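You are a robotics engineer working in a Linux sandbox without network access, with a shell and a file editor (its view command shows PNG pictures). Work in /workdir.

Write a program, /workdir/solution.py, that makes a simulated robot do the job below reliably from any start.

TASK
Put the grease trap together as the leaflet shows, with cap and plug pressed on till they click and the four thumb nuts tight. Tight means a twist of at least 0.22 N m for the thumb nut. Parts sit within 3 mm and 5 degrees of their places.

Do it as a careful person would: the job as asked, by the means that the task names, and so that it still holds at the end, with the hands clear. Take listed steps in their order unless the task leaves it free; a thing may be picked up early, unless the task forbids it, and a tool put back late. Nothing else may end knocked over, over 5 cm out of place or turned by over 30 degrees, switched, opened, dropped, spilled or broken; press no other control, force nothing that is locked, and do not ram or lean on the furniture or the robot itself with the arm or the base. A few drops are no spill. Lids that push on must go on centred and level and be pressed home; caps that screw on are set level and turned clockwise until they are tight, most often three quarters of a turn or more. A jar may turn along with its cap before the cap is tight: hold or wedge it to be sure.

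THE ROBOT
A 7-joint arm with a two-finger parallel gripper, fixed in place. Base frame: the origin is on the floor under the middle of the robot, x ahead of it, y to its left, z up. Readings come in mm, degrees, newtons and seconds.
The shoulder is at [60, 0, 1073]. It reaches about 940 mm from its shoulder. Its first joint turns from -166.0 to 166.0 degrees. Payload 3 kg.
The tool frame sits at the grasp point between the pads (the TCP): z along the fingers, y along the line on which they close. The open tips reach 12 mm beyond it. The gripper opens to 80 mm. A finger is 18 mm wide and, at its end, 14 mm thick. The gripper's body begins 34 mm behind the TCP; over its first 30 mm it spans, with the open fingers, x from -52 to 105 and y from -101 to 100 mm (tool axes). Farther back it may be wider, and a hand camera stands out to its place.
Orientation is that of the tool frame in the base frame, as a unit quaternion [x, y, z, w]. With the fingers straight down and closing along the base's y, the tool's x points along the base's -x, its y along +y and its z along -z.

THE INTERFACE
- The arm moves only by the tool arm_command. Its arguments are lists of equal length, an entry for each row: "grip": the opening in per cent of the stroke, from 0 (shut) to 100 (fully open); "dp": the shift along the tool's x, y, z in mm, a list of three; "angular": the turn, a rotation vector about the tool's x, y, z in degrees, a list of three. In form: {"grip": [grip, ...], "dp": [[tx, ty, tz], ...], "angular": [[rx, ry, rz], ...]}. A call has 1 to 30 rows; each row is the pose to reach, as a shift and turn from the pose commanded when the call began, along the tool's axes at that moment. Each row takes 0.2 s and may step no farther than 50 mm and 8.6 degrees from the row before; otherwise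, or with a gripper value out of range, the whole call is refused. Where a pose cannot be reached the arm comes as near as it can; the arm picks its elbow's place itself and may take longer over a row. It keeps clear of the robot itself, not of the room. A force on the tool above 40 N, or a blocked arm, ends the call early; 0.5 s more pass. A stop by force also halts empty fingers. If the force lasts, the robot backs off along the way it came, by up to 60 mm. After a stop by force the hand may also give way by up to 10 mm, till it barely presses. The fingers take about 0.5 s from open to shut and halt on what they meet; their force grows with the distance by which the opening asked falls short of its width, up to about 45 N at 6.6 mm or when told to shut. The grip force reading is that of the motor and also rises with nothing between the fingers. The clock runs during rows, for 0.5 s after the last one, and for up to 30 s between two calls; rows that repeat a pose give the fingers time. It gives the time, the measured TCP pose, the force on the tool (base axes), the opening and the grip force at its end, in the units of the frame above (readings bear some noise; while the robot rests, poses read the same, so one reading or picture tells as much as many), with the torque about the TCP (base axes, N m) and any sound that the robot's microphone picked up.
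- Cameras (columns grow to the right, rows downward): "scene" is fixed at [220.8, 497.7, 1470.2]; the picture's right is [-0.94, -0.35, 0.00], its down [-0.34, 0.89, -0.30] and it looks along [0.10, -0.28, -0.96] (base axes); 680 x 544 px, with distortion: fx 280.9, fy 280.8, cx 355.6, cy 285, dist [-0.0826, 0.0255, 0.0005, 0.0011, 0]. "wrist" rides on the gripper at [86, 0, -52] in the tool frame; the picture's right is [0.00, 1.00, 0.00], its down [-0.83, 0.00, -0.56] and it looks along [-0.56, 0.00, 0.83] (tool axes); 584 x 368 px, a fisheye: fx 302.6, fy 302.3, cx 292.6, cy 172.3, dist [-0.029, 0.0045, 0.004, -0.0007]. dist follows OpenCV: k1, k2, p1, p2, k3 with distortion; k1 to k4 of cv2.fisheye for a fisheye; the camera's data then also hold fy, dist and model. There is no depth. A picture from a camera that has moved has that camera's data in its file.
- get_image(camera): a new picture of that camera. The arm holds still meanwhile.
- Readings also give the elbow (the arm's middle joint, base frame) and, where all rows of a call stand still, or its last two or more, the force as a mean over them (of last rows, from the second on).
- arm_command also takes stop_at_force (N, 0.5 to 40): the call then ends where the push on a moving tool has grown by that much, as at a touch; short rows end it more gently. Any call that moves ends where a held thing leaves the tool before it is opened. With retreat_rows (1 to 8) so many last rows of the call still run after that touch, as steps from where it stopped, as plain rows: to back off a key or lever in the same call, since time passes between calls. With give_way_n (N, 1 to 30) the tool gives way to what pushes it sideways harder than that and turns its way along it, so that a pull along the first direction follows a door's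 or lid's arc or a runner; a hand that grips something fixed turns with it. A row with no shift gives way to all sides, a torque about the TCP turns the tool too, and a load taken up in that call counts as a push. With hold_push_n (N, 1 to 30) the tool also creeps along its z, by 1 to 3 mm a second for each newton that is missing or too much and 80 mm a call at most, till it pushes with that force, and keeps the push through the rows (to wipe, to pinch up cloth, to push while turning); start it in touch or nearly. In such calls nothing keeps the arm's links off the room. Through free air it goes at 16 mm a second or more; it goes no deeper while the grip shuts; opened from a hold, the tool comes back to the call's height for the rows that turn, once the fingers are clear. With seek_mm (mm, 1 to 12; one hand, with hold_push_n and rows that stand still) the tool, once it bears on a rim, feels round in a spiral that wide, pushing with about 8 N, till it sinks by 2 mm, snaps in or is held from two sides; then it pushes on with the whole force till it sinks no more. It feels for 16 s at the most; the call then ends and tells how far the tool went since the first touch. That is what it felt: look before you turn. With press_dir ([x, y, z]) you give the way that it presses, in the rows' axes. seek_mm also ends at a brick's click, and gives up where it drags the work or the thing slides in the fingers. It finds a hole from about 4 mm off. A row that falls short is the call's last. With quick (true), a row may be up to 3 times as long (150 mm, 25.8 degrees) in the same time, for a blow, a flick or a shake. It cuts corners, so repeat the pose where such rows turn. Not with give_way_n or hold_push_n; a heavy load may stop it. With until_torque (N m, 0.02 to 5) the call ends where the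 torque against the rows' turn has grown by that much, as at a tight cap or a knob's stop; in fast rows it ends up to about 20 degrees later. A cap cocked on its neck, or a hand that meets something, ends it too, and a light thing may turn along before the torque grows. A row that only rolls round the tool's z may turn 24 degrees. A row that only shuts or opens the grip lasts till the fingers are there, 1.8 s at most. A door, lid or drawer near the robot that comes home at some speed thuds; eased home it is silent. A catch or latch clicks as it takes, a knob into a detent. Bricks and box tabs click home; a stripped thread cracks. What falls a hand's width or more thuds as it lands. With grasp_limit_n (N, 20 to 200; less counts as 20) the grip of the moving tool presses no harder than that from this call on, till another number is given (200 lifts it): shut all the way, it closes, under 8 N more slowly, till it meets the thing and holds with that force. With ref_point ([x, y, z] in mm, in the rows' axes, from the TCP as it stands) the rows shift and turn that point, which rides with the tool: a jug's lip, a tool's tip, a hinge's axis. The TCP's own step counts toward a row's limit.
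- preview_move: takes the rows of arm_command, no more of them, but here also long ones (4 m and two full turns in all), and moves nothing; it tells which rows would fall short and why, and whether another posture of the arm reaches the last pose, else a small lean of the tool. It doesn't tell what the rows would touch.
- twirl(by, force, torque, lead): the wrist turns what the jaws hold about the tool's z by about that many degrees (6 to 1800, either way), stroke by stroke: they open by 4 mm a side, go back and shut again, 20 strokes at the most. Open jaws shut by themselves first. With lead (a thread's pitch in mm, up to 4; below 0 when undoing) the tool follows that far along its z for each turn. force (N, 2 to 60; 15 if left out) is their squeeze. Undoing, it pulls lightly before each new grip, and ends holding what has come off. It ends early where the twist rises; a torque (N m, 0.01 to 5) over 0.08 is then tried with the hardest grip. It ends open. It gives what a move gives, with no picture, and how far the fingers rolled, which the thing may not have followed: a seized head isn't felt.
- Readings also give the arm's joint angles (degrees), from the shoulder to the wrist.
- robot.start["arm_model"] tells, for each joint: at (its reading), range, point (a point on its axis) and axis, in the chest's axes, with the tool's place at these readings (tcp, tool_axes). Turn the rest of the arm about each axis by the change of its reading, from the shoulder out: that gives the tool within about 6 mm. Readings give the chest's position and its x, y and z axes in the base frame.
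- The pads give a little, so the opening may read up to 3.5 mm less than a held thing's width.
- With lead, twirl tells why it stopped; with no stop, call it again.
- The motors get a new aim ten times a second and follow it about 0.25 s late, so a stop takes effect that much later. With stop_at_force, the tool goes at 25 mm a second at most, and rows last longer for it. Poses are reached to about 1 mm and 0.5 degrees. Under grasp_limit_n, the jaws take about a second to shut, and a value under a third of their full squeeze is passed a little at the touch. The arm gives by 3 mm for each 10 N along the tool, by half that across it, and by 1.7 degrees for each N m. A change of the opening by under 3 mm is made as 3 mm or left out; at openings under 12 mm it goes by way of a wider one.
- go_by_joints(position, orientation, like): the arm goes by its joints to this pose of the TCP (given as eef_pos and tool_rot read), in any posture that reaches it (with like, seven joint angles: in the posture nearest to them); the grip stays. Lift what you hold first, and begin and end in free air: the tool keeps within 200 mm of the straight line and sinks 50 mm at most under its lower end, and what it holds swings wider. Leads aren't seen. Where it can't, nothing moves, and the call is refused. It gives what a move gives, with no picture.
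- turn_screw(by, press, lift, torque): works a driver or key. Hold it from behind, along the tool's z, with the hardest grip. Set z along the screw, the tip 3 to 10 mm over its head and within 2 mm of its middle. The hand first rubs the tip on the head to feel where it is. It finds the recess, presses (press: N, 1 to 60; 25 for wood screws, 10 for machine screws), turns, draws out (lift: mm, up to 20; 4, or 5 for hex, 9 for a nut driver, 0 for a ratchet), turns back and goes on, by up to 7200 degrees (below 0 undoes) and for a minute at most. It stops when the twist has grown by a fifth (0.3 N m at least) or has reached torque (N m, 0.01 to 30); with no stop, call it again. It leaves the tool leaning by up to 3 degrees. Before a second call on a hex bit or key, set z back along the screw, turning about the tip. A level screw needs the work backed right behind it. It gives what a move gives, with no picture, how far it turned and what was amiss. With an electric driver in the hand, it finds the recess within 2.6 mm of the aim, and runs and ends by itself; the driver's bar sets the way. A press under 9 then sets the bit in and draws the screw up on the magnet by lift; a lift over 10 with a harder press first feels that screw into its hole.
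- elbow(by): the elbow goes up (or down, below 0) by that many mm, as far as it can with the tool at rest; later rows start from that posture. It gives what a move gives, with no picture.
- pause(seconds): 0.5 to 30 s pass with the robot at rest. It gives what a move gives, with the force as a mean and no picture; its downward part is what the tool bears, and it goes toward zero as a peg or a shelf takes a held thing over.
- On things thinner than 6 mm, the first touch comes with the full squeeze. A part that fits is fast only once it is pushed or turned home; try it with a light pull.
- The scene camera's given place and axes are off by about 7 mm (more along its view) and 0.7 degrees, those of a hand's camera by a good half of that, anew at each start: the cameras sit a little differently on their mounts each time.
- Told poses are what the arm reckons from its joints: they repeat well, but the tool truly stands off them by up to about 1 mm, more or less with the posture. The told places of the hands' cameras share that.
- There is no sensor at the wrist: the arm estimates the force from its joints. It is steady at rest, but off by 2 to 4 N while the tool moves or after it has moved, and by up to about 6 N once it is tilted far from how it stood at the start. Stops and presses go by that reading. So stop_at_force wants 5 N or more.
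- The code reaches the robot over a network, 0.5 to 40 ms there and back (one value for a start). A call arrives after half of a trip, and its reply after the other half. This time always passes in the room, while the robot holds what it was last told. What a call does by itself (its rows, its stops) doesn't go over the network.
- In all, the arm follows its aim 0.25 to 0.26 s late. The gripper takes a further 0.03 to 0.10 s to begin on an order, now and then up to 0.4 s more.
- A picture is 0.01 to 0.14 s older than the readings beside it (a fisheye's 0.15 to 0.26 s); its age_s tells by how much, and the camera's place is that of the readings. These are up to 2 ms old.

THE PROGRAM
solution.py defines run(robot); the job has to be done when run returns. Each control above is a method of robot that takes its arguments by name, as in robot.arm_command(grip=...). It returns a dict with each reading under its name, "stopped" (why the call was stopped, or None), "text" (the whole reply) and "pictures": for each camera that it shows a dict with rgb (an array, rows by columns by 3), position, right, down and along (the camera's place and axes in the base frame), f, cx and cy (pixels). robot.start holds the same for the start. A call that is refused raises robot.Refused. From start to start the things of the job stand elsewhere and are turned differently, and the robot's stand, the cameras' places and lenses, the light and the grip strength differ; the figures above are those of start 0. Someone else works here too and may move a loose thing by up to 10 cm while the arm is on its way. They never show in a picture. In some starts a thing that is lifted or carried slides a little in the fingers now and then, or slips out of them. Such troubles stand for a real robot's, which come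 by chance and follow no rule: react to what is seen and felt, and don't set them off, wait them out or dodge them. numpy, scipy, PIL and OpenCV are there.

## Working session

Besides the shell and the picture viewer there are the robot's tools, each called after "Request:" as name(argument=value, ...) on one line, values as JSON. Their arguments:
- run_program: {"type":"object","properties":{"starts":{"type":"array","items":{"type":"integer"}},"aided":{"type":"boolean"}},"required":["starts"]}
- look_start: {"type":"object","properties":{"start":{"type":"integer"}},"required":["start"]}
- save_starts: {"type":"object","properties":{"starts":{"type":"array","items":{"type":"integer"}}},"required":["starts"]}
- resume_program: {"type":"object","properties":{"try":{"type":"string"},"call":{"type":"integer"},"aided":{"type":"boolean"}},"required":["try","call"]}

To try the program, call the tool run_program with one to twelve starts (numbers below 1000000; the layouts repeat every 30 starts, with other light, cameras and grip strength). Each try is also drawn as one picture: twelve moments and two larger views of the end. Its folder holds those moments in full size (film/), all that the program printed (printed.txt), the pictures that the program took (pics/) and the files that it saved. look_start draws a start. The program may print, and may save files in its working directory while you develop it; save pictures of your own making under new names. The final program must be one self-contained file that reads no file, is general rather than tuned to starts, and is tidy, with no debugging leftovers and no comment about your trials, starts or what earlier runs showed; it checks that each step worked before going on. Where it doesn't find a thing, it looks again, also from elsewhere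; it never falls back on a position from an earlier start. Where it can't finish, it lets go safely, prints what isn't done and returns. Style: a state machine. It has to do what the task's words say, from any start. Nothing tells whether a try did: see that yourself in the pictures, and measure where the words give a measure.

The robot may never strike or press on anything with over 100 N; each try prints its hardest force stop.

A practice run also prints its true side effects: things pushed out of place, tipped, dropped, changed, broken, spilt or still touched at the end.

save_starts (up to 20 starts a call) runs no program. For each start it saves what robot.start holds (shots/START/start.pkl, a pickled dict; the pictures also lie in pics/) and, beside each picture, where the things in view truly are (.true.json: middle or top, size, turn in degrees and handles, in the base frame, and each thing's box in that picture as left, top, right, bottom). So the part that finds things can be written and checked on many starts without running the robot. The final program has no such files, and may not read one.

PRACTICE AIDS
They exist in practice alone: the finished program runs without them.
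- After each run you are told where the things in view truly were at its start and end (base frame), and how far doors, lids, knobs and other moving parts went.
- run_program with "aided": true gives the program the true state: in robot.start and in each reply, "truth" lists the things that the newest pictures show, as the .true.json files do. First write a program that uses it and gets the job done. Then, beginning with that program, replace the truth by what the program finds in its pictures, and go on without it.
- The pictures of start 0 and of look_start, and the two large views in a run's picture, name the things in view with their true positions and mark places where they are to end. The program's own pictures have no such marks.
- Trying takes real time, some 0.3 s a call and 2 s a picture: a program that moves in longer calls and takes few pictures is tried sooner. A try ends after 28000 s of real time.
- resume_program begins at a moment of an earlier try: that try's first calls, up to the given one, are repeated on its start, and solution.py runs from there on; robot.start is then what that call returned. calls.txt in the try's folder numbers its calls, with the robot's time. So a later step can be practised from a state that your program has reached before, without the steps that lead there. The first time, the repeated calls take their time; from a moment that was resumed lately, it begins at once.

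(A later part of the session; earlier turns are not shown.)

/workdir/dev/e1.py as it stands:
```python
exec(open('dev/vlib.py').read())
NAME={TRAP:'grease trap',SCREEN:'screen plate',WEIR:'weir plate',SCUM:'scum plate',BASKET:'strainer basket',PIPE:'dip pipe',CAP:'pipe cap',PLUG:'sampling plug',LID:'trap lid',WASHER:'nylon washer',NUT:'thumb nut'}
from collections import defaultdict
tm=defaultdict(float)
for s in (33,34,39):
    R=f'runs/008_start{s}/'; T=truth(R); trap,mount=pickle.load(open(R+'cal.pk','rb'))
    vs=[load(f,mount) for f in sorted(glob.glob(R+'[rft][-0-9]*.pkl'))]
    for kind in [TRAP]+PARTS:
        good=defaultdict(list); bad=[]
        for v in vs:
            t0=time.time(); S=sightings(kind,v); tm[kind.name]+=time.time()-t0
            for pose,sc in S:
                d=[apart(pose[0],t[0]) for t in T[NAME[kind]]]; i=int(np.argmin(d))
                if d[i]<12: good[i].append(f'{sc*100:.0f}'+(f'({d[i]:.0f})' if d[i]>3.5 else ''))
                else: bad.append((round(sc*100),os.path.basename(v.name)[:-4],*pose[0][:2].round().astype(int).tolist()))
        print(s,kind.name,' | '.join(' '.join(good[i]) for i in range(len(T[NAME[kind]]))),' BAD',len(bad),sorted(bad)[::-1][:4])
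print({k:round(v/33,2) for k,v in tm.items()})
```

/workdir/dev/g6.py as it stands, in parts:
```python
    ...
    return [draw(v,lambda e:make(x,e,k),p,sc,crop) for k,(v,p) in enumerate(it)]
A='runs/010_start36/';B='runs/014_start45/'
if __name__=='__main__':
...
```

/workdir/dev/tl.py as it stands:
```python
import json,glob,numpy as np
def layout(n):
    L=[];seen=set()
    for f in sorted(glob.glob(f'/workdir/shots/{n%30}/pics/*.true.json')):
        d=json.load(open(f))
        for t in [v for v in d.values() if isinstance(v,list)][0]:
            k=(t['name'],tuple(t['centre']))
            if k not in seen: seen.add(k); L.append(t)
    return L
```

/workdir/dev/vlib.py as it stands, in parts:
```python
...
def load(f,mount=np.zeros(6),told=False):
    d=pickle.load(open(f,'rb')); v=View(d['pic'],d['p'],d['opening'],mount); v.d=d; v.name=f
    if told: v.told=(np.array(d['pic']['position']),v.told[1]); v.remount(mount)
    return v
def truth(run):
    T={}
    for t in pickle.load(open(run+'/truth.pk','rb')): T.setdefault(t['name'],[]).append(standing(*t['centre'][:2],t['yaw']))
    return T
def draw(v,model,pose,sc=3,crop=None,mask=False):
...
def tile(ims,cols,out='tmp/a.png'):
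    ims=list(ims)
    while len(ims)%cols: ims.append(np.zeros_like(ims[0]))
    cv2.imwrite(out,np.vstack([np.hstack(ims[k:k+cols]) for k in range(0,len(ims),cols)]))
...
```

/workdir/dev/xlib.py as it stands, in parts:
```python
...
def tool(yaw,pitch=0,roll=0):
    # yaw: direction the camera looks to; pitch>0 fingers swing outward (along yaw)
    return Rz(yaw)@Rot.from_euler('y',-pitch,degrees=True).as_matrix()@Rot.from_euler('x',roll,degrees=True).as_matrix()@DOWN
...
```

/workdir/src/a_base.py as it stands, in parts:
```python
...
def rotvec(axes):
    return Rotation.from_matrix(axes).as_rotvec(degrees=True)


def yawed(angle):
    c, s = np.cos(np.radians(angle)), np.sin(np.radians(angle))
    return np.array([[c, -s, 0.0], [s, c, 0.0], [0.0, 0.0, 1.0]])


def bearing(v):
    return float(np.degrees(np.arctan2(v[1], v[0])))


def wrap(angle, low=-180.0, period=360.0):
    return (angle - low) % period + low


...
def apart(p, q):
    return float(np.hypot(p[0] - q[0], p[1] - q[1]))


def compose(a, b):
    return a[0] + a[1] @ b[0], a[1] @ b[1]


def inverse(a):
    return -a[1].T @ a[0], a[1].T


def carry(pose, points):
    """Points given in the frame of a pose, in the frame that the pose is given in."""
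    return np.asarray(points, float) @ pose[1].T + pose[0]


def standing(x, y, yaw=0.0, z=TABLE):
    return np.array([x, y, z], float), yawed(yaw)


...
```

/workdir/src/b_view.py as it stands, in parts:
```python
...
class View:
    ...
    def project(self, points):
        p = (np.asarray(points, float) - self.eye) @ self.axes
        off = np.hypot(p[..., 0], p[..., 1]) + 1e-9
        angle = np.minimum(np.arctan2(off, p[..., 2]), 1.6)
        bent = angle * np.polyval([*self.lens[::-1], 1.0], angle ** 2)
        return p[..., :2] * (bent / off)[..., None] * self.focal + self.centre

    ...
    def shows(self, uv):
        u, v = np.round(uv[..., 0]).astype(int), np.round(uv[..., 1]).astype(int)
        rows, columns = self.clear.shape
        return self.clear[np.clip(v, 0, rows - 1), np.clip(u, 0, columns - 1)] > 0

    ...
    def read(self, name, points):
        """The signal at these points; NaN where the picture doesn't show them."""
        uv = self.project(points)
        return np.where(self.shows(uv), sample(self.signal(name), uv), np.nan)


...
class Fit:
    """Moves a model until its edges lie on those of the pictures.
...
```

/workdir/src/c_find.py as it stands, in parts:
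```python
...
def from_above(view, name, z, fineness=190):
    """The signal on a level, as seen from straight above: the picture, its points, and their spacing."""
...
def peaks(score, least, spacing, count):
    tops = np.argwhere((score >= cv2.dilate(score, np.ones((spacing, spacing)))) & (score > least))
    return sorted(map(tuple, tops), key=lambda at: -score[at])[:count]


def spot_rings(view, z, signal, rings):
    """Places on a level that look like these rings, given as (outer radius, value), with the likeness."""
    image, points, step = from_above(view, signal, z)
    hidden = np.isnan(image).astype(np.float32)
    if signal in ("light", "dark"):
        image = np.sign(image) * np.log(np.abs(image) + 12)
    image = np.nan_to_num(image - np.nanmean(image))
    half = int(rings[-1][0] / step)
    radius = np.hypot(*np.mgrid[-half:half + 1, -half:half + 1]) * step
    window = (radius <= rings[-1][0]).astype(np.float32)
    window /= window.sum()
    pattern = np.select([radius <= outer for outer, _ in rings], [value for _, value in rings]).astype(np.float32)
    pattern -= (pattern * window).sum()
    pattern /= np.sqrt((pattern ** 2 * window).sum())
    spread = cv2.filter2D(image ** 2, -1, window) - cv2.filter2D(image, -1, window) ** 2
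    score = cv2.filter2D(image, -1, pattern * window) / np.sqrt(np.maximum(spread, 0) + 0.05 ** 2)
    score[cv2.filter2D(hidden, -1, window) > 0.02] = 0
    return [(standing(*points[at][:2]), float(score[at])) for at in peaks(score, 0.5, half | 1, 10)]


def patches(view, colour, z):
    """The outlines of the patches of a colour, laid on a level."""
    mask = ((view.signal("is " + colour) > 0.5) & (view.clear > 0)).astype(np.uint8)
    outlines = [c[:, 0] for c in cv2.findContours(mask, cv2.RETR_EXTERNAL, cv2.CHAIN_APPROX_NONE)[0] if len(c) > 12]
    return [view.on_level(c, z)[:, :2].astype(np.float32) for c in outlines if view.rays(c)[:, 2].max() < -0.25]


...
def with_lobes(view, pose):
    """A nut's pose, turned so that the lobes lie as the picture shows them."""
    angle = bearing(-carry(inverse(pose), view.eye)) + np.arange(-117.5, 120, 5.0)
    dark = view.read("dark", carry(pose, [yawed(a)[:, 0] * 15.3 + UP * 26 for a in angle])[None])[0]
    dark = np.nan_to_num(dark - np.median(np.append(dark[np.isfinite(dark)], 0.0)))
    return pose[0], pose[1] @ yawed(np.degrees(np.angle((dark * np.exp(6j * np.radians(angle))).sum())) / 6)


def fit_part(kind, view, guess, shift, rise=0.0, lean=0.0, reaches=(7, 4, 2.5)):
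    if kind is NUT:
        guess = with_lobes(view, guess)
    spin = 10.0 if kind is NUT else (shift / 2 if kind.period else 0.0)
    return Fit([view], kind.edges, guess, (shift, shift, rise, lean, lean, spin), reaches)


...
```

```bash
cd /workdir; cat dev/x5.py; echo ------; cat dev/x7.py; echo -----; cat dev/x6.py; ls runs/010_start36 runs/008_start34 runs/014_start45; cat shots/0/pics/*scene*.true.json | head -c 1800
```

```text
def trap_model(eye): return frame_edges((0,0,151),134.4,79.5,'light','ridge',margin=6)
def lid_model(eye):
    z=3.5; es=frame_edges((0,0,z),139.2,111.2,'light','jumps',margin=16,spacing=8)
    es+=[arc_edge((a*80,b*98,z),4.5,'dark',count=10) for a in (-1,1) for b in (-1,1)]+[arc_edge((-88,0,z),12.4,'dark',count=14)]
    es+=frame_edges((-118.2,-45,z),15,9.2,'red',margin=1,spacing=3)+frame_edges((112,-45,z),18,9.2,'blue',margin=1,spacing=3)
    return es
def run(robot):
    a=Arm(robot); S=robot.start
    def view(name,mount):
        o=shot(a,name); return View(o['pictures']['wrist'],a.pose[0],a.opening,mount)
    trap=TT(S,'grease trap')[0]; az=azimuth(trap[0]); vs=[]
    for i,(h,z) in enumerate(((90,1060),(-90,1060),(0,1060),(0,960))):
        a.travel(drawn_in((at_height(trap[0]-yawed(az+h)[:,0]*(60 if z>1000 else 0),z),hand_axes(az+h)),712),1050); vs.append(view(f't{i}',np.zeros(6)))
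    f=Fit(vs,trap_model,trap,(9,9,0,0,0,3),(10,6,4,3,2),mount=np.zeros(6)); trap=f.pose; mount=f.change[6:]; ty=bearing(trap[1][:,0]); print(trap[0],ty,mount)
    pickle.dump((trap,mount),open('cal.pk','wb'))
    def outward(yaw,p): return yaw if abs(wrap(yaw-azimuth(p)))<=90 else yaw+180
    def pick(n,name,z,hf,gap,hi=1050,k=0,at=None):
        t=TT(S,name)[k] if at is None else at
        for j in range(2):
            a.gap=gap; a.travel((at_height(t[0],z+50),hand_axes(hf(t))),hi if j==0 else 0); o=shot(a,n+'_pre')
            c=TT(o,name); t2=min(c,key=lambda c:apart(c[0],t[0])) if c else t
            if apart(t2[0],t[0])<2 or apart(t2[0],t[0])>110: break
            print('MOVED',name,t2[0]-t[0]); t=t2
        p=at_height(t[0],z); h=hf(t)
        a.line((p,hand_axes(h)),15); a.send([a.aim]*2); a.grip(0); say(a,n+' grip'); shot(a,n+'_grip'); off=a.pose[0]-p
        a.line(shifted(a.aim,UP*30),10); a.send([a.aim]*3); shot(a,n+'_lift')
        return t
    def put(name,p,h,above,hi=1050,f=7):
        a.travel((p+UP*above,hand_axes(h)),hi); say(a,name+' above'); shot(a,name+'_above')
        a.line((p-UP*6,hand_axes(h)),6,stop_at_force=f); say(a,name+' stop'); a.send([a.aim]*3); say(a,name+' down'); shot(a,name+'_down')
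    def leave(n,name,gap):
        a.grip(gap); a.line(shifted(a.aim,UP*70),20); a.send([a.aim]*2); o=shot(a,n+'_after')
        for t in o['truth']:
            q=carry(inverse(trap),t['centre'])
            if abs(q[0])<140 and abs(q[1])<115 and name==t['name']: print('   ',t['name'],q,t['foot_top_z'],t['yaw'],t['tilt'])
    for name,x in (('screen plate',-46.5),('weir plate',6),('scum plate',58)):
        n=name[:4]
        pick(n,name,880,lambda t:outward(bearing(t[1][:,0]),t[0]),18)
        put(n,carry(trap,(x,0,135)),outward(ty+90,trap[0]),165,1060); leave(n,name,18)
    pick('bask','strainer basket',812,lambda t:outward(bearing(t[1][:,1]),t[0]),30)
    put('bask',carry(trap,(-92.6,0,125)),outward(ty+90,trap[0]),120); leave('bask','strainer basket',30)
    hp=ty+(0 if abs(wrap(ty-az-45))<130 else 180)
    pick('pipe','dip pipe',860,lambda t:azimuth(t[0]),56)
    put('pipe',carry(trap,(99,0,152)),hp,150); leave('pipe','dip pipe',44)
    pick('cap','pipe cap',770,lambda t:azimuth(t[0]),60)
    put('cap',carry(trap,(99,0,152)),hp,60); leave('cap','pipe cap',50)
    a.grip(0); a.line((carry(trap,(99,0,170)),hand_axes(hp)),15);a.line((carry(trap,(99,0,148)),hand_axes(hp)),2,stop_at_force=32); say(a,'cap press'); leave('cap2','pipe cap',0)
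    def lidh(t):
        y=bearing(t[1][:,0]); return y if abs(wrap(y-azimuth(t[0])-45))<140 and abs(wrap(ty-az-45))<140 else y+180
    t=pick('lid','trap lid',762,lidh,35); v=view('lid_hand',mount)
    f=Fit([v],lid_model,shifted(t,UP*30),(5,5,3,2,2,3)); print('lid fit',f.change[:6],f.support,f.shown)
    held=compose(inverse(a.pose),f.pose); goal=compose(shifted(trap,UP*151),inverse(held))
    a.travel(shifted(goal,UP*40),1000); say(a,'lid above'); v=view('lid_above',mount)
    f=Fit([v],lid_model,compose(a.pose,held),(5,5,3,2,2,3)); print('lid fit',f.change[:6],f.support,f.shown)
    a.line(shifted(goal,-UP*4),4,stop_at_force=7); say(a,'lid stop'); print(goal[0]); shot(a,'lid_down'); leave('lid','trap lid',35)
    pick('plug','sampling plug',757,lambda t:azimuth(t[0]),58,1000)
    put('plug',carry(trap,(-88,0,160)),outward(ty+90,trap[0]),50,1000)
    a.line(shifted(a.aim,-UP*20),2,stop_at_force=32); say(a,'plug press'); leave('plug','sampling plug',50)
    for k,(x,y) in enumerate(((80,-98),(-80,-98))):
        pick(f'washer{k}','nylon washer',753,lambda t:azimuth(t[0]),44,1000,k)
        put(f'washer{k}',carry(trap,(x,y,165)),az,45,1000); leave(f'washer{k}','nylon washer',36)
    for k,(x,y) in enumerate(((80,-98),(-80,-98))):
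        pick(f'nut{k}','thumb nut',760,lambda t:azimuth(t[0]),56,1000,k+1)
        put(f'nut{k}',carry(trap,(x,y,185)),az,45,1000)
        for j in range(3):
            a.read(robot.twirl(by=1080,force=20,torque=0.3,lead=1.25)); a.aim=a.pose; say(a,f'twirl{j}'); o=shot(a,f'nut{k}_tw{j}')
            print([ (t['centre'],t['foot_top_z'],t['yaw'],t['tilt']) for t in o['truth'] if t['name']=='thumb nut' and t['centre'][2]>850])
        leave(f'nut{k}','thumb nut',50)
------
def trap_model(eye): return frame_edges((0,0,151),134.4,79.5,'light','ridge',margin=6)
def lid_model(eye):
    z=3.5; es=frame_edges((0,0,z),139.2,111.2,'light','jumps',margin=16,spacing=8)
    es+=[arc_edge((a*80,b*98,z),4.5,'dark',count=10) for a in (-1,1) for b in (-1,1)]+[arc_edge((-88,0,z),12.4,'dark',count=14)]
    es+=frame_edges((-118.2,-45,z),15,9.2,'red',margin=1,spacing=3)+frame_edges((112,-45,z),18,9.2,'blue',margin=1,spacing=3)
    return es
def run(robot):
    a=Arm(robot); S=robot.start
    def view(name,mount):
        o=shot(a,name); return View(o['pictures']['wrist'],a.pose[0],a.opening,mount)
    trap=TT(S,'grease trap')[0]; az=azimuth(trap[0]); vs=[]
    for i,(h,z) in enumerate(((90,1060),(-90,1060),(0,1060),(0,960))):
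        a.travel(drawn_in((at_height(trap[0]-yawed(az+h)[:,0]*(60 if z>1000 else 0),z),hand_axes(az+h)),712),1050); vs.append(view(f't{i}',np.zeros(6)))
    f=Fit(vs,trap_model,trap,(9,9,0,0,0,3),(10,6,4,3,2),mount=np.zeros(6)); trap=f.pose; mount=f.change[6:]; ty=bearing(trap[1][:,0]); print(trap[0],ty,mount)
    pickle.dump((trap,mount),open('cal.pk','wb'))

    def pick(name,k,z,hf,pitch,gap):
        t=TT(S,name)[k]
        for j in range(2):
            a.gap=gap; a.travel((at_height(t[0],z+50),hand_axes(hf(t),pitch)),1000 if j==0 else 0); o=shot(a,f'{name}{k}_pre')
            c=TT(o,name); t2=min(c,key=lambda c:apart(c[0],t[0])) if c else t
            if apart(t2[0],t[0])<2 or apart(t2[0],t[0])>110: break
            print('MOVED',name,t2[0]-t[0]); t=t2
        a.line((at_height(t[0],z),hand_axes(hf(t),pitch)),15); a.send([a.aim]*2); a.grip(0); held=compose(inverse(a.pose),t)
        a.line(shifted(a.aim,UP*30),10); a.send([a.aim]*3); shot(a,f'{name}{k}_lift'); return t,held
    def put(name,p,h,pitch,held):
        ax=hand_axes(h,pitch); g=(p-ax@held[0],ax)
        a.travel(shifted(g,UP*30),1000); shot(a,name+'_above'); a.line(shifted(g,UP*-3),2,stop_at_force=6); a.send([a.aim]*3); say(a,name+' down'); print('   over goal',a.pose[0]-g[0]); shot(a,name+'_down')
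    def leave(gap): a.grip(gap); a.line(shifted(a.aim,UP*50),20)
    t,held=pick('trap lid',0,764,lambda t:bearing(t[1][:,0])+180,0,35); v=view('lid_hand',mount)
    f=Fit([v],lid_model,shifted(t,UP*30),(5,5,3,2,2,3)); held=compose(inverse(a.pose),f.pose); goal=compose(shifted(trap,UP*151),inverse(held))
    a.travel(shifted(goal,UP*40),1000); a.line(shifted(goal,-UP*4),3,stop_at_force=7); say(a,'lid'); leave(35)
    def nut(tag,c):
        o=shot(a,'n'+tag); print('   ',tag,[(t['centre'],t['foot_top_z'],t['yaw'],t['tilt']) for t in o['truth'] if (t['name']=='thumb nut' and apart(t['centre'],c)<40) or t['name']=='grease trap'])
    for (x,y),w,n,pitch,(lo,hi),step in (((80,-98),3,2,0,(-90,170),13),((-80,98),2,0,16,(-40,40),6)):
        c=carry(trap,(x,y,157)); azc=azimuth(c)
        t,held=pick('nylon washer',w,754+pitch*.12,lambda t:azimuth(t[0]),pitch,40); put(f'w{w}',c,azc,pitch,held); leave(36)
        t,held=pick('thumb nut',n,762,lambda t:azimuth(t[0]),pitch,50); put(f'n{n}',c+UP*15,azc+hi,pitch,held)
        z=[a.pose[0][2]-.5]
        def arc(h0,h1,step,dz,**k):
            n=max(1,int(np.ceil(abs(h1-h0)/step))); P=[(at_height(c,z[0]+dz*i/n),hand_axes(azc+h0+(h1-h0)*i/n,pitch)) for i in range(1,n+1)]
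            z[0]+=dz; return a.send(P+P[-1:],**k)
        def spin(): return to_polar(a.pose)[3]
        for k in range(40):
            if k: a.grip(46); arc(spin(),hi,8 if pitch else 22,0); a.grip(0)
            m0=a.reply['wrist_torque'][2]
            s=arc(hi,lo,step,(lo-hi)/360*1.25,until_torque=.3); say(a,f'stroke {k} m0 {m0} spin {spin():.0f}')
            if k in (0,3): nut(f'{n}_{k}',c)
            if s: break
        nut(f'{n}_tight',c); a.send([a.aim]*3); say(a,'rest')
        a.grip(46); say(a,'open'); arc(spin(),hi,8,0); a.grip(0); a.send([a.aim]*3); say(a,'regrip'); h=hi
        for k in range(14):
            arc(h,h-4,2,0); h-=4; a.send([a.aim]*2); print(h,'%.1f'%spin(),a.reply['wrist_torque'],a.force)
            if k%7==6: nut(f'{n}_x{k}',c)
        leave(46)
-----
def run(robot):
    a=Arm(robot); a.gap=0; print(a.pose[0],a.opening)
    c=a.pose[0].copy(); azc=azimuth(c); z=[c[2]]; pitch=0
    def nut(tag):
        o=a.robot.get_image(camera='wrist'); print('   ',tag,[(t['centre'],t['foot_top_z'],t['yaw']) for t in o['truth'] if (t['name']=='thumb nut' and apart(t['centre'],c)<40) or t['name']=='grease trap'])
    def arc(h0,h1,step,dz,**k):
        n=max(1,int(np.ceil(abs(h1-h0)/step))); P=[(at_height(c,z[0]+dz*i/n),hand_axes(azc+h0+(h1-h0)*i/n,pitch)) for i in range(1,n+1)]
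        z[0]+=dz; return a.send(P+P[-1:],**k)
    def spin(): return to_polar(a.pose)[3]
    tot=0
    for k in range(8):
        a.grip(46); arc(spin(),170,22,0); a.grip(0)
        s=arc(170,-90,6,-260/360*1.25,until_torque=.5); tot+=170-spin(); print(k,tot,a.pose[0][2],a.reply['wrist_torque'][2],a.force)
        if s: break
    nut('tight')
    a.grip(46); arc(spin(),170,22,0); a.grip(0); h=170; nut('regrip')
    for k in range(30):
        arc(h,h-2,2,0); h-=2; print(h,'%.1f'%(spin()-h),a.reply['wrist_torque'][2],end=' | ')
        if k%10==9: nut(k)
runs/008_start34:
basket0.pkl
cal.pk
calls.txt
cap0.pkl
f0.pkl
f1.pkl
f2.pkl
film
film.png
lid0.pkl
nut0.pkl
nut1.pkl
pics
pipe0.pkl
plate0.pkl
plug0.pkl
printed.txt
r-20.pkl
r10.pkl
r100.pkl
r40.pkl
r70.pkl
solution.py
t0.pkl
t1.pkl
t2.pkl
truth.pk
washer0.pkl
washer1.pkl

runs/010_start36:
bask_above.pkl
bask_after.pkl
bask_down.pkl
bask_grip.pkl
bask_lift.pkl
bask_pre.pkl
cal.pk
calls.txt
cap2_after.pkl
cap_above.pkl
cap_after.pkl
cap_down.pkl
cap_grip.pkl
cap_lift.pkl
cap_pre.pkl
film
film.png
lid_above.pkl
lid_after.pkl
lid_down.pkl
lid_grip.pkl
lid_hand.pkl
lid_lift.pkl
lid_pre.pkl
nut0_above.pkl
nut0_after.pkl
nut0_down.pkl
nut0_grip.pkl
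nut0_lift.pkl
nut0_pre.pkl
nut0_tw0.pkl
nut0_tw1.pkl
nut0_tw2.pkl
nut1_above.pkl
nut1_after.pkl
nut1_down.pkl
nut1_grip.pkl
nut1_lift.pkl
nut1_pre.pkl
nut1_tw0.pkl
nut1_tw1.pkl
nut1_tw2.pkl
pics
pipe_above.pkl
pipe_after.pkl
pipe_down.pkl
pipe_grip.pkl
pipe_lift.pkl
pipe_pre.pkl
plug_above.pkl
plug_after.pkl
plug_down.pkl
plug_grip.pkl
plug_lift.pkl
plug_pre.pkl
printed.txt
scre_above.pkl
scre_after.pkl
scre_down.pkl
scre_grip.pkl
scre_lift.pkl
scre_pre.pkl
scum_above.pkl
scum_after.pkl
scum_down.pkl
scum_grip.pkl
scum_lift.pkl
scum_pre.pkl
solution.py
t0.pkl
t1.pkl
t2.pkl
t3.pkl
washer0_above.pkl
washer0_after.pkl
washer0_down.pkl
washer0_grip.pkl
washer0_lift.pkl
washer0_pre.pkl
washer1_above.pkl
washer1_after.pkl
washer1_down.pkl
washer1_grip.pkl
washer1_lift.pkl
washer1_pre.pkl
weir_above.pkl
weir_after.pkl
weir_down.pkl
weir_grip.pkl
weir_lift.pkl
weir_pre.pkl

runs/014_start45:
cal.pk
calls.txt
film
film.png
lid_hand.pkl
n0_0.pkl
n0_3.pkl
n0_above.pkl
n0_down.pkl
n0_tight.pkl
n0_x13.pkl
n0_x6.pkl
n2_0.pkl
n2_3.pkl
n2_above.pkl
n2_down.pkl
n2_tight.pkl
n2_x13.pkl
n2_x6.pkl
nylon washer2_lift.pkl
nylon washer2_pre.pkl
nylon washer3_lift.pkl
nylon washer3_pre.pkl
pics
printed.txt
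solution.py
t0.pkl
t1.pkl
t2.pkl
t3.pkl
thumb nut0_lift.pkl
thumb nut0_pre.pkl
thumb nut2_lift.pkl
thumb nut2_pre.pkl
trap lid0_lift.pkl
trap lid0_pre.pkl
w2_above.pkl
w2_down.pkl
w3_above.pkl
w3_down.pkl
{"time_s": 0.0, "things": [{"name": "grease trap", "centre": [511.0, 556.0, 828.0], "size": [328.0, 222.0, 176.0], "yaw": -133.0, "tilt": 0, "foot_top_z": [740.0, 916.0], "box": [144, 281, 304, 424]}, {"name": "screen plate", "centre": [717.0, 416.0, 817.0], "size": [154.0, 4.0, 139.0], "yaw": -22.0, "tilt": 0, "foot_top_z": [748.0, 887.0], "box": [151, 236, 218, 295]}, {"name": "weir plate", "centre": [689.0, 345.0, 817.0], "size": [154.0, 4.0, 139.0], "yaw": -22.0, "tilt": 0, "foot_top_z": [748.0, 887.0], "box": [175, 214, 239, 275]}, {"name": "scum plate", "centre": [703.0, 381.0, 817.0], "size": [154.0, 4.0, 139.0], "yaw": -22.0, "tilt": 0, "foot_top_z": [748.0, 887.0], "box": [163, 225, 228, 285]}, {"name": "strainer basket", "centre": [568.0, 256.0, 779.0], "size": [73.0, 148.0, 78.0], "yaw": -161.0, "tilt": 0, "foot_top_z": [740.0, 818.0], "box": [251, 213, 289, 270]}, {"name": "dip pipe", "centre": [394.0, 214.0, 799.0], "size": [36.0, 36.0, 118.0], "yaw": -39.0, "tilt": 0, "foot_top_z": [740.0, 858.0], "box": [325, 226, 342, 258]}, {"name": "trap lid", "centre": [154.0, 715.0, 756.0], "size": [274.0, 220.0, 33.0], "yaw": -143.0, "tilt": 0, "foot_top_z": [740.0, 773.0], "box": [282, 409, 426, 548]}, {"name": "nylon washer", "centre": [272.0, 575.0, 744.0], "size": [26.0, 25.0, 9.0], "yaw": 125.0, "tilt": 0, "foot_top_z": [740.0, 749.0], "box": [322, 390, 332, 402]}, {"name": "nylon washer", "centre": [354.0, 346.0, 744.0], "size": [26.0, 25.0, 9.0], "yaw": 147.0, "tilt": 0, "foot_top_z": [740.0, 749.0], "box": [326, 294, 336, 304]}, {"name": "nylon washer", "centre":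 [183.0, 435.0, 744.0], "size": [26.0, 25.0, 9.0], "yaw": 64.0, "tilt": 0, "foot_top_z": [740.0, 749.0], "box": [375, 349, 386, 360]}, {"name": "nylon washer", "centre": [513.0, 96.0, 744.0], "size":
```

View /workdir/start0/pics/000_scene.png

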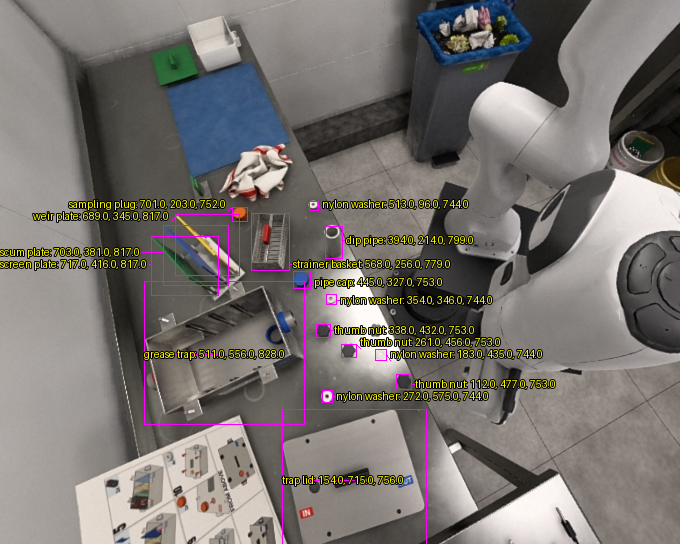

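```bash
cd /workdir; cat > dev/e2.py <<'EOF'
exec(open('dev/vlib.py').read())
ims=[]
for s in (33,34,39):
    R=f'runs/008_start{s}/'; T=truth(R); trap,mount=pickle.load(open(R+'cal.pk','rb'))
    p=T['dip pipe'][0]; print(s,p[0])
    for f in sorted(glob.glob(R+'*.pkl')):
        v=load(f,mount); uv=v.project(carry(p,[[0,0,0],[0,0,118]]))
        if v.shows(uv).all() and len(ims)<18:
            im=draw(v,pipe_edges,p,sc=2,crop=(200,300)); cv2.putText(im,f'{s} '+os.path.basename(f)[:-4],(3,14),0,.5,(0,255,255),1); ims.append(im)
tile(ims,6)
EOF
python3 dev/e2.py; python3 - <<'EOF'
exec(open('/workdir/dev/tl.py').read())
from collections import Counter
c=Counter()
for n in range(30):
    for t in layout(n): c[t['name']]+=1
print(c)
EOF
```

```text
33 [636.  36. 740.]
34 [637. 275. 740.]
39 [484.   2. 740.]
Counter({'nylon washer': 119, 'thumb nut': 91, 'grease trap': 30, 'screen plate': 30, 'weir plate': 30, 'scum plate': 30, 'strainer basket': 30, 'dip pipe': 30, 'trap lid': 30, 'pipe cap': 30, 'sampling plug': 30})
```

View /workdir/tmp/a.png

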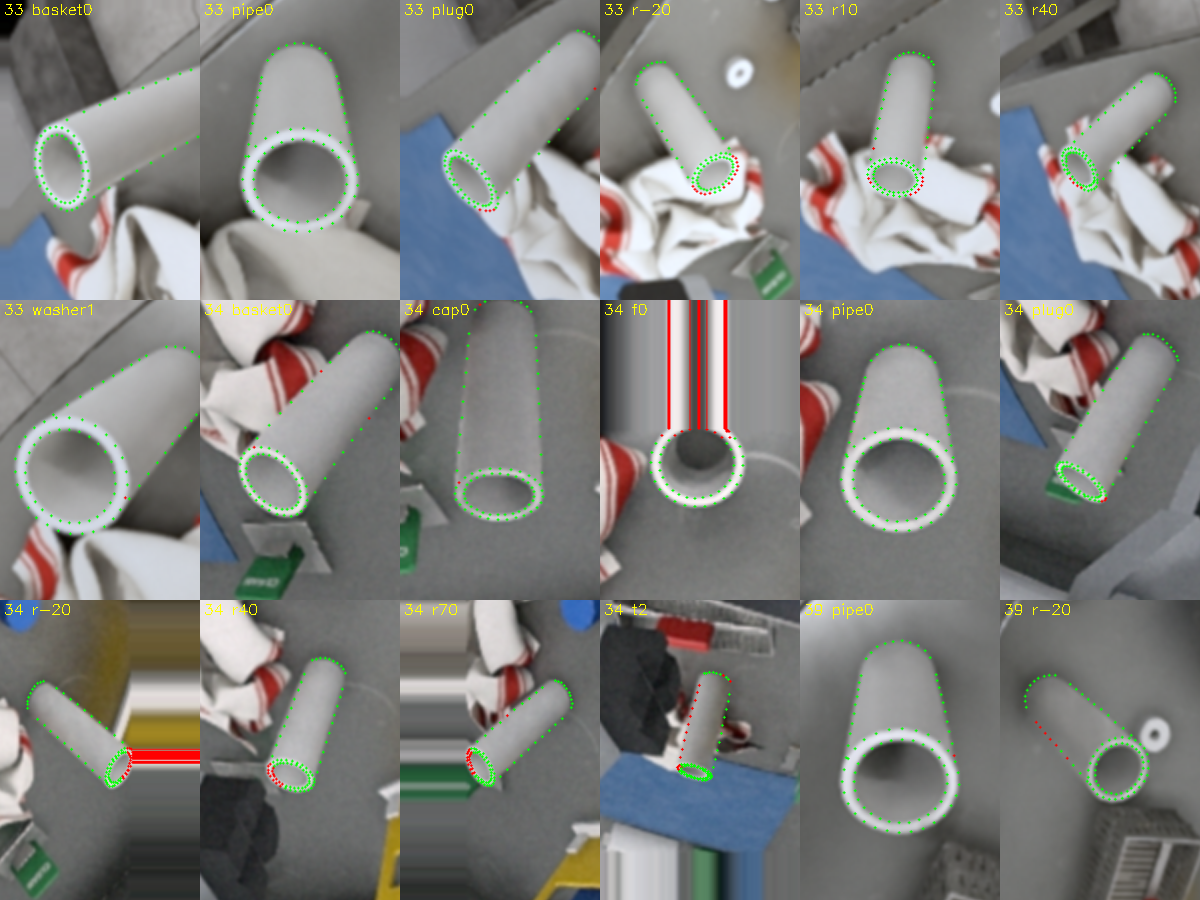

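```bash
cd /workdir; python3 - <<'EOF'
import re
s=open('src/c_find.py').read()
a=s.index('def spot_rings'); b=s.index('def patches')
s=s[:a]+'''def spot_rings(view, z, signal, rings):
    """Places on a level that look like these rings, given as (outer radius, value), with the likeness."""
    image, points, step = from_above(view, signal, z)
    shown = np.isfinite(image).astype(np.float32)
    if signal in ("light", "dark"):
        image = np.sign(image) * np.log(np.abs(image) + 12)
    image = np.nan_to_num(image - np.nanmean(image))
    half = int(rings[-1][0] / step)
    radius = np.hypot(*np.mgrid[-half:half + 1, -half:half + 1]) * step
    window = (radius <= rings[-1][0]).astype(np.float32)
    window /= window.sum()
    pattern = np.select([radius <= outer for outer, _ in rings], [value for _, value in rings]).astype(np.float32)
    share = cv2.filter2D(shown, -1, window)

    def mean(picture, kernel=1.0):
        return cv2.filter2D(picture, -1, kernel * window) / np.maximum(share, 0.1)

    level, model = mean(image), mean(shown, pattern)
    spread = (np.abs(mean(image ** 2) - level ** 2) + 0.05 ** 2) * (np.abs(mean(shown, pattern ** 2) - model ** 2) + 1e-4)
    score = (mean(image, pattern) - level * model) / np.sqrt(spread) * np.clip(5 * share - 3.3, 0, 1)
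    return [(standing(*points[at][:2]), float(score[at])) for at in peaks(score, 0.42, half | 1, 10)]


'''+s[b:]
open('src/c_find.py','w').write(s)
EOF
python3 dev/e1.py | grep -E "pipe|washer|nut|cap|plug"; python3 - <<'EOF'
import pickle
d=pickle.load(open('/workdir/shots/0/start.pkl','rb'))
m=d['arm_model']
print([ (j['at'],j['range']) for j in m['joints']] if 'joints' in m else m)
EOF
```

```text
33 dip pipe 35 43 50  BAD 0 []
33 cap 74 75 75 74 71  BAD 5 [(40, 'r40', 782, 336), (34, 'r10', 847, 293), (33, 'r70', 547, 456), (32, 'r40', 919, 39)]
33 plug 63 77 81 67 74 68  BAD 0 []
33 washer 63 74 66 61 | 68 63 62 60 | 66 62 69 68 60 | 67 66 69 71 58  BAD 8 [(43, 't1', 766, 136), (38, 'r40', 767, 131), (36, 'r10', 603, 558), (32, 't2', 771, 135)]
33 thumb nut 56 | 62 53 61 | 36(8) 59 53 77  BAD 32 [(71, 'r70', 311, 391), (67, 'r40', 312, 392), (51, 't0', 311, 394), (43, 'r70', 61, 465)]
34 dip pipe 44 55  BAD 1 [(32, 't2', 373, 605)]
34 cap 72 74 79 71  BAD 2 [(44, 'f2', 441, 572), (37, 't2', 435, 569)]
34 plug 74 65 77 77 73 72  BAD 0 []
34 washer 66 65 69 46 | 66 70 65 65 61 60 | 65 73 64 54 | 75 79 63 64 54  BAD 7 [(40, 'r-20', 833, 281), (35, 'r10', 833, 247), (35, 'f1', 469, 557), (34, 'r70', 440, 606)]
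34 thumb nut 66 | 62 52 64 37(4) | 46 63 67 56  BAD 25 [(74, 'r70', 216, 465), (61, 'r100', 216, 464), (48, 'r40', 217, 464), (38, 'r40', 570, 7)]
39 dip pipe 62 71 69 42  BAD 0 []
39 cap 74 70 60 65  BAD 3 [(39, 'r40', 543, 234), (35, 't2', 541, 221), (32, 'r10', 804, -347)]
39 plug 93 70 65 61 58 64  BAD 2 [(41, 't1', 681, 779), (33, 't2', 720, -121)]
39 washer 62 69 65 46 66 | 67 51 59 | 67 69 72 63 63 | 70 67 62  BAD 13 [(43, 't2', 59, 82), (41, 'r10', 799, -114), (41, 'r-20', 800, -116), (41, 'r-20', 654, 291)]
39 thumb nut 51 | 36 | 58 53 |   BAD 30 [(62, 't1', 686, 774), (57, 'r-20', 542, 38), (45, 'r40', 557, -64), (44, 'r70', -50, 700)]
{'trap': 0.14, 'screen plate': 0.07, 'weir plate': 0.07, 'scum plate': 0.09, 'basket': 0.14, 'dip pipe': 0.09, 'cap': 0.11, 'lid': 0.02, 'plug': 0.14, 'washer': 0.13, 'thumb nut': 0.15}
{'at': [68.71, -26.02, 20.02, 148.73, 10.42, 56.35, 81.02], 'range': [[-164.0, 164.0], [-99.0, 99.0], [-164.0, 164.0], [6.0, 174.0], [-164.0, 164.0], [-33.0, 179.0], [-209.0, 119.0]], 'point': [[60.0, 0.0, 0.0], [60.0, 0.0, 0.0], [9.7, -129.2, 284.0], [8.6, -54.0, 318.0], [50.7, 308.5, 172.7], [50.7, 308.5, 172.7], [64.4, 395.4, 65.7]], 'axis': [[0.0, 0.0, 1.0], [-0.9318, 0.363, 0.0], [-0.1593, -0.4088, 0.8986], [-0.9872, 0.0544, -0.1502], [0.1296, 0.8223, -0.5541], [-0.9878, 0.1559, 0.0003], [-0.0003, 0.0, -1.0]], 'slides': [False, False, False, False, False, False, False], 'tcp': [64.4, 395.4, -34.3], 'tool_axes': [[-1.0, -0.0002, 0.0003], [-0.0002, 1.0, 0.0], [-0.0003, 0.0, -1.0]]}
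```

```bash
cd /workdir; cat > dev/e3.py <<'EOF'
exec(open('dev/vlib.py').read())
R='runs/010_start36/'; trap,mount=pickle.load(open(R+'cal.pk','rb'))
NAME={SCREEN:'screen plate',WEIR:'weir plate',SCUM:'scum plate',BASKET:'strainer basket',PIPE:'dip pipe',CAP:'pipe cap',PLUG:'sampling plug',LID:'trap lid',WASHER:'nylon washer',NUT:'thumb nut'}
ims=[]
for n,kind in (('scre',SCREEN),('weir',WEIR),('scum',SCUM),('bask',BASKET),('pipe',PIPE),('cap',CAP),('lid',LID),('plug',PLUG),('washer0',WASHER),('washer1',WASHER),('nut0',NUT),('nut1',NUT)):
    v=load(R+n+'_pre.pkl',mount); g=load(R+n+'_grip.pkl',mount)
    t=min([t for t in v.d['truth'] if t['name']==NAME[kind]],key=lambda t:apart(t['centre'],g.tool[0]))
    h=bearing(-g.tool[1][:,0]); yaw=t['yaw']+(90 if kind is BASKET else 0) if kind.period else h
    tp=standing(*t['centre'][:2],yaw,kind.foot)
    f=fit_part(kind,v,(tp[0]+[2,-2,0],tp[1]),5)
    s=f'{n:8s} pre {yawed(-h)@(f.pose[0]-tp[0])} {wrap(bearing(f.pose[1][:,0])-yaw):.1f} {f.support:.2f} {f.shown:.2f}'
    ims.append(draw(v,kind.edges,f.pose,sc=1,crop=None)[::1,140:444])
    held=compose(inverse(g.tool),f.pose); held=(held[0]*[1,0,1],held[1])
    for w in ('lift','above'):
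        u=load(R+n+f'_{w}.pkl',mount); guess=compose(u.tool,held)
        guess=(guess[0],guess[1] if kind.period else yawed(bearing(-u.tool[1][:,0])))
        if kind is NUT: guess=with_lobes(u,guess)
        ff=Fit([u],kind.edges,guess,(4,4,4,4 if kind is NUT else 1,4,10 if kind is NUT else 1),(7,4,2.5))
        d=compose(inverse(u.tool),ff.pose); dr=rotvec(u.tool[1].T@ff.pose[1]@guess[1].T@u.tool[1])
        s+=f' | {w} {d[0]-held[0]} {dr} {ff.support:.2f} {ff.shown:.2f}'
    ims.append(draw(u,kind.edges,ff.pose,sc=1,crop=None)[::1,140:444])
    print(s)
tile(ims,6)
EOF
python3 dev/e3.py
```

```text
scre     pre [-0.7  -0.06  0.  ] 0.0 0.85 0.96 | lift [-0.42  0.14  2.71] [ 0.15 -0.01  0.06] 0.89 0.60 | above [-0.45  0.1   2.31] [ 0.16 -0.06  0.09] 0.99 0.60
weir     pre [-0.55  0.44  0.  ] -0.0 1.00 1.00 | lift [-0.78  0.1   1.3 ] [ 0.14 -0.14 -0.23] 1.00 0.58 | above [-0.65  0.2   0.86] [ 0.14 -0.11 -0.31] 1.00 0.58
scum     pre [-0.65  0.12  0.  ] 0.0 0.99 1.00 | lift [-0.8   0.65  3.2 ] [-0.22 -0.08 -0.01] 1.00 0.58 | above [-0.39  0.05  0.59] [-0.07 -0.11  0.2 ] 1.00 0.58
bask     pre [-0.92  0.06  0.  ] -0.1 0.98 0.94 | lift [-0.05  0.19  0.17] [-0.18 -0.16  0.17] 0.81 0.43 | above [0.02 0.07 0.5 ] [ 0.03 -0.04  0.19] 0.76 0.43
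pipe     pre [-0.25 -0.21  0.  ] 0.0 1.00 1.00 | lift [-0.65  0.01 -0.  ] [ 0.12 -0.48  0.  ] 0.92 0.74 | above [-0.39  0.09 -0.18] [ 0.06 -0.57  0.  ] 0.95 0.73
cap      pre [-0.48  0.79  0.  ] 0.0 0.94 1.00 | lift [-0.63  0.31 -0.22] [-0.11 -1.01 -0.  ] 0.93 0.78 | above [ 0.14  0.   -0.84] [-0.11 -0.04 -0.  ] 0.76 0.78
lid      pre [ 0.3 -0.1  0. ] 0.3 1.00 0.46 | lift [ 0.15  0.2  -0.5 ] [ 0.04 -0.04  0.42] 0.99 0.33 | above [ 0.22  0.28 -0.51] [ 0.1  -0.04  0.46] 0.95 0.32
plug     pre [-0.24  0.42  0.  ] 0.0 0.89 1.00 | lift [-0.59  0.49  0.31] [ 0.16 -0.04 -0.  ] 0.71 0.39 | above [-0.98  0.59  0.46] [-0.05 -0.49 -0.  ] 0.71 0.39
washer0  pre [-0.82  0.1   0.  ] 0.0 0.80 1.00 | lift [-4.07  0.18  2.43] [ 0.03 -2.55 -0.  ] 0.82 0.68 | above [-0.4   0.16  0.21] [-0.14 -0.28 -0.  ] 0.74 0.68
washer1  pre [-0.38  0.61  0.  ] 0.0 0.86 1.00 | lift [-4.03  0.23  2.46] [ 0.06 -2.83 -0.01] 0.86 0.70 | above [-0.73  0.1   0.4 ] [ 0.01 -1.35 -0.  ] 0.74 0.70
nut0     pre [ 1.19 -3.63  0.  ] -28.8 0.14 1.00 | lift [-0.85  0.27  1.32] [0.33 0.96 1.93] 0.22 0.71 | above [-0.03 -0.34  0.04] [-0.14 -0.09 -0.2 ] 0.06 0.39
nut1     pre [-0.75 -0.1   0.  ] -10.4 0.53 1.00 | lift [-0.39  0.26 -0.35] [ 0.5  -0.69  1.46] 0.77 0.61 | above [-1.05 -0.06 -0.01] [ 1.13 -1.22  1.76] 0.83 0.62
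```

View /workdir/tmp/a.png

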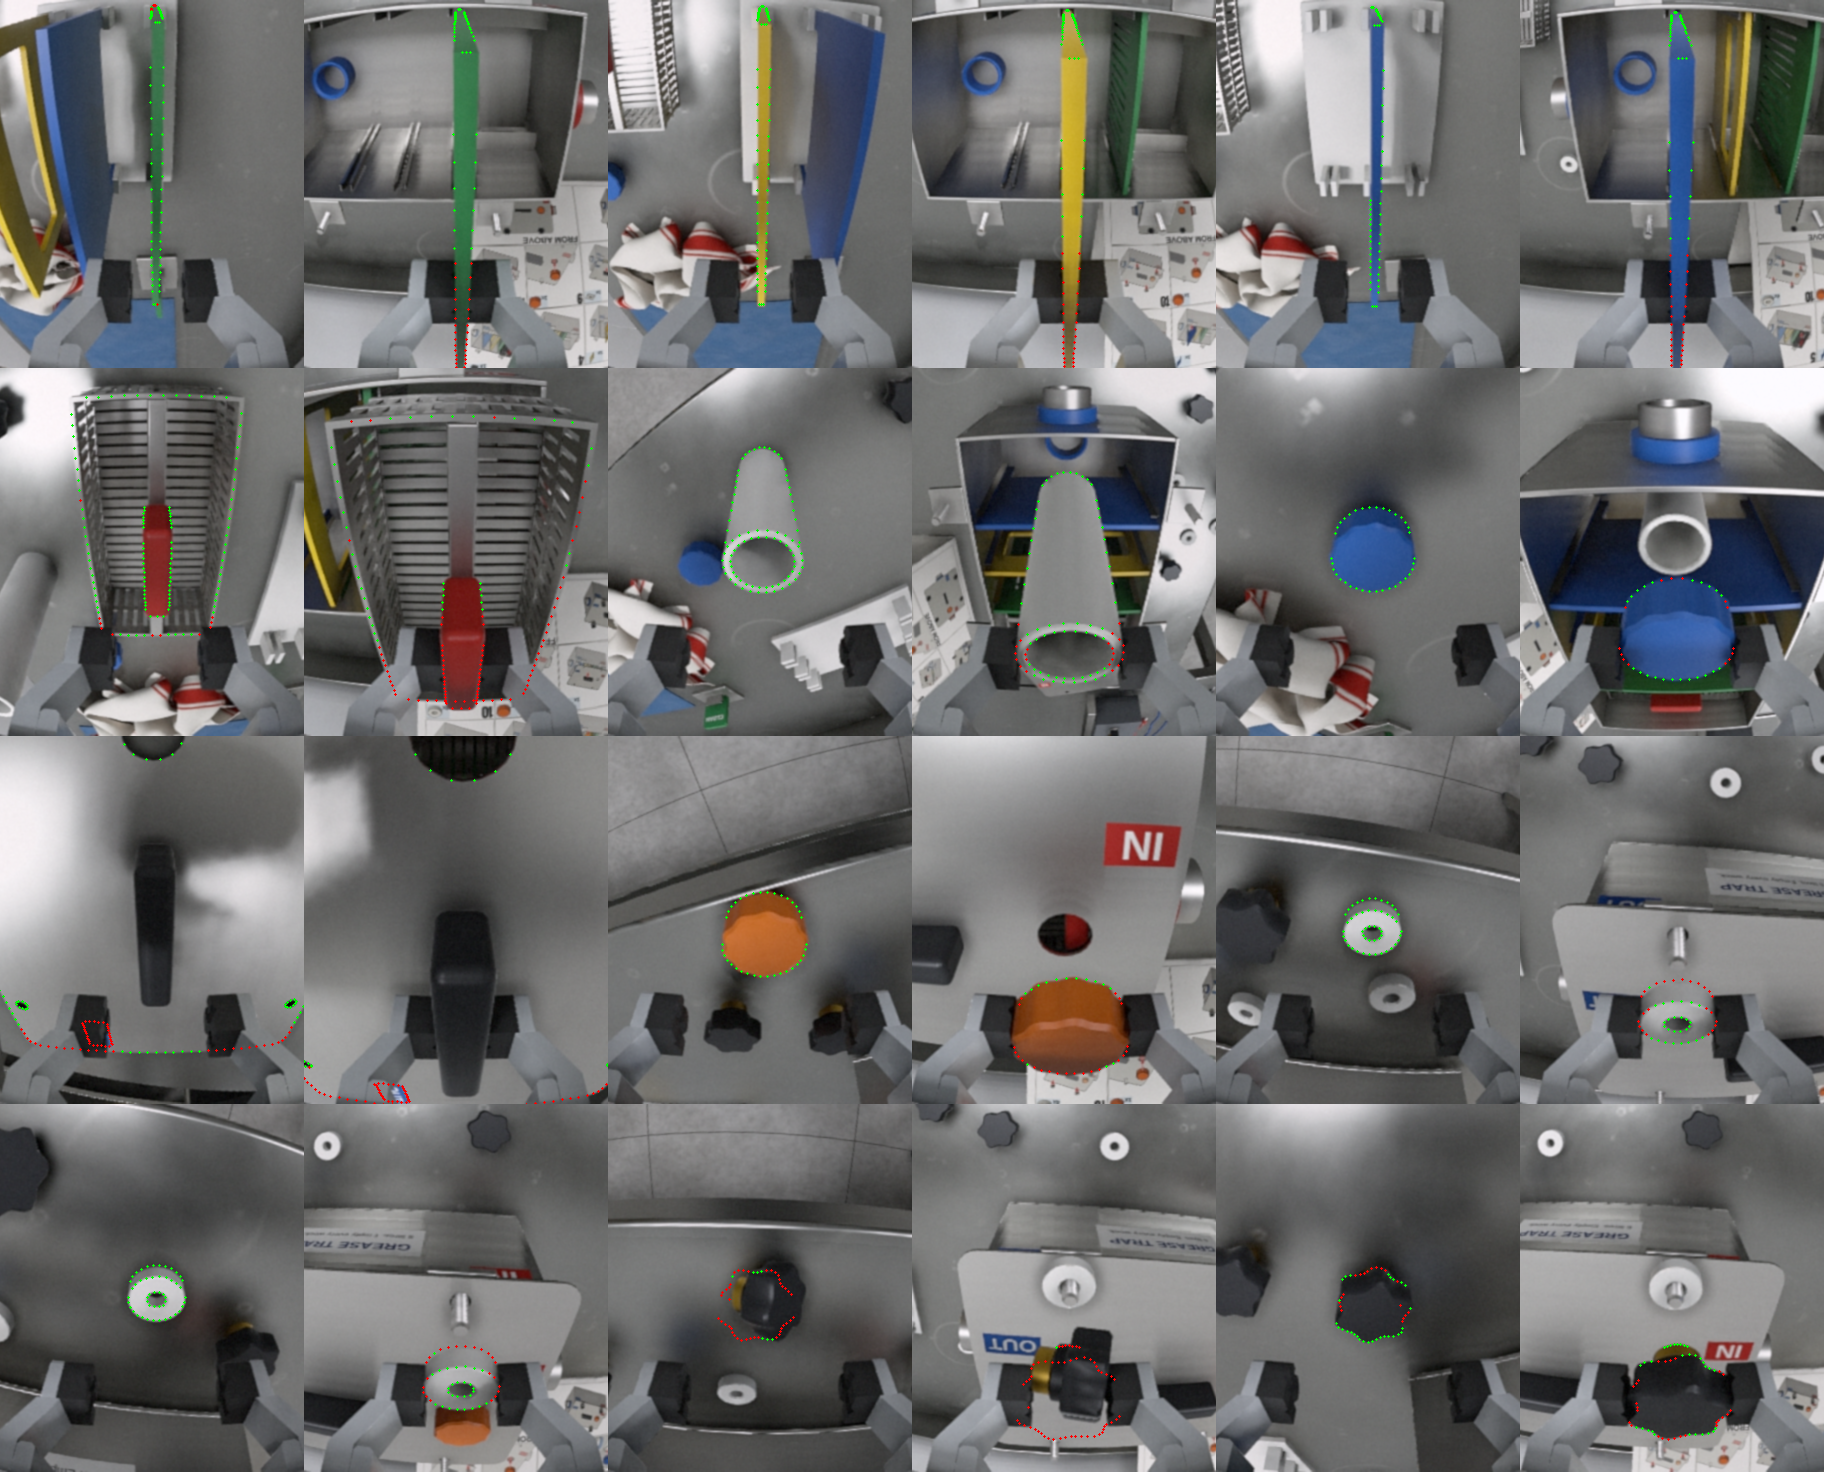

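```bash
cd /workdir; cat > dev/e4.py <<'EOF'
exec(open('dev/vlib.py').read())
ims=[]
for R,L in (('runs/010_start36/',['washer0_grip','washer0_lift','washer0_above','washer1_lift','nut1_grip','nut1_lift','nut1_above','nut1_down']),('runs/014_start45/',['nylon washer2_lift','nylon washer3_lift','w2_above','w3_above','thumb nut0_lift','thumb nut2_lift','n0_above','n2_above'])):
    trap,mount=pickle.load(open(R+'cal.pk','rb'))
    for n in L:
        v=load(R+n+'.pkl',mount); im=(255*(np.clip(v.d['pic']['rgb'][:,:,::-1],0,255)/255.)**.7).astype(np.uint8)
        im=cv2.resize(im[175:355,212:372],None,fx=2.4,fy=2.4,interpolation=cv2.INTER_CUBIC); cv2.putText(im,n,(3,14),0,.5,(0,255,255),1); ims.append(im)
tile(ims,4)
EOF
python3 dev/e4.py
```

```text
(no output)
```

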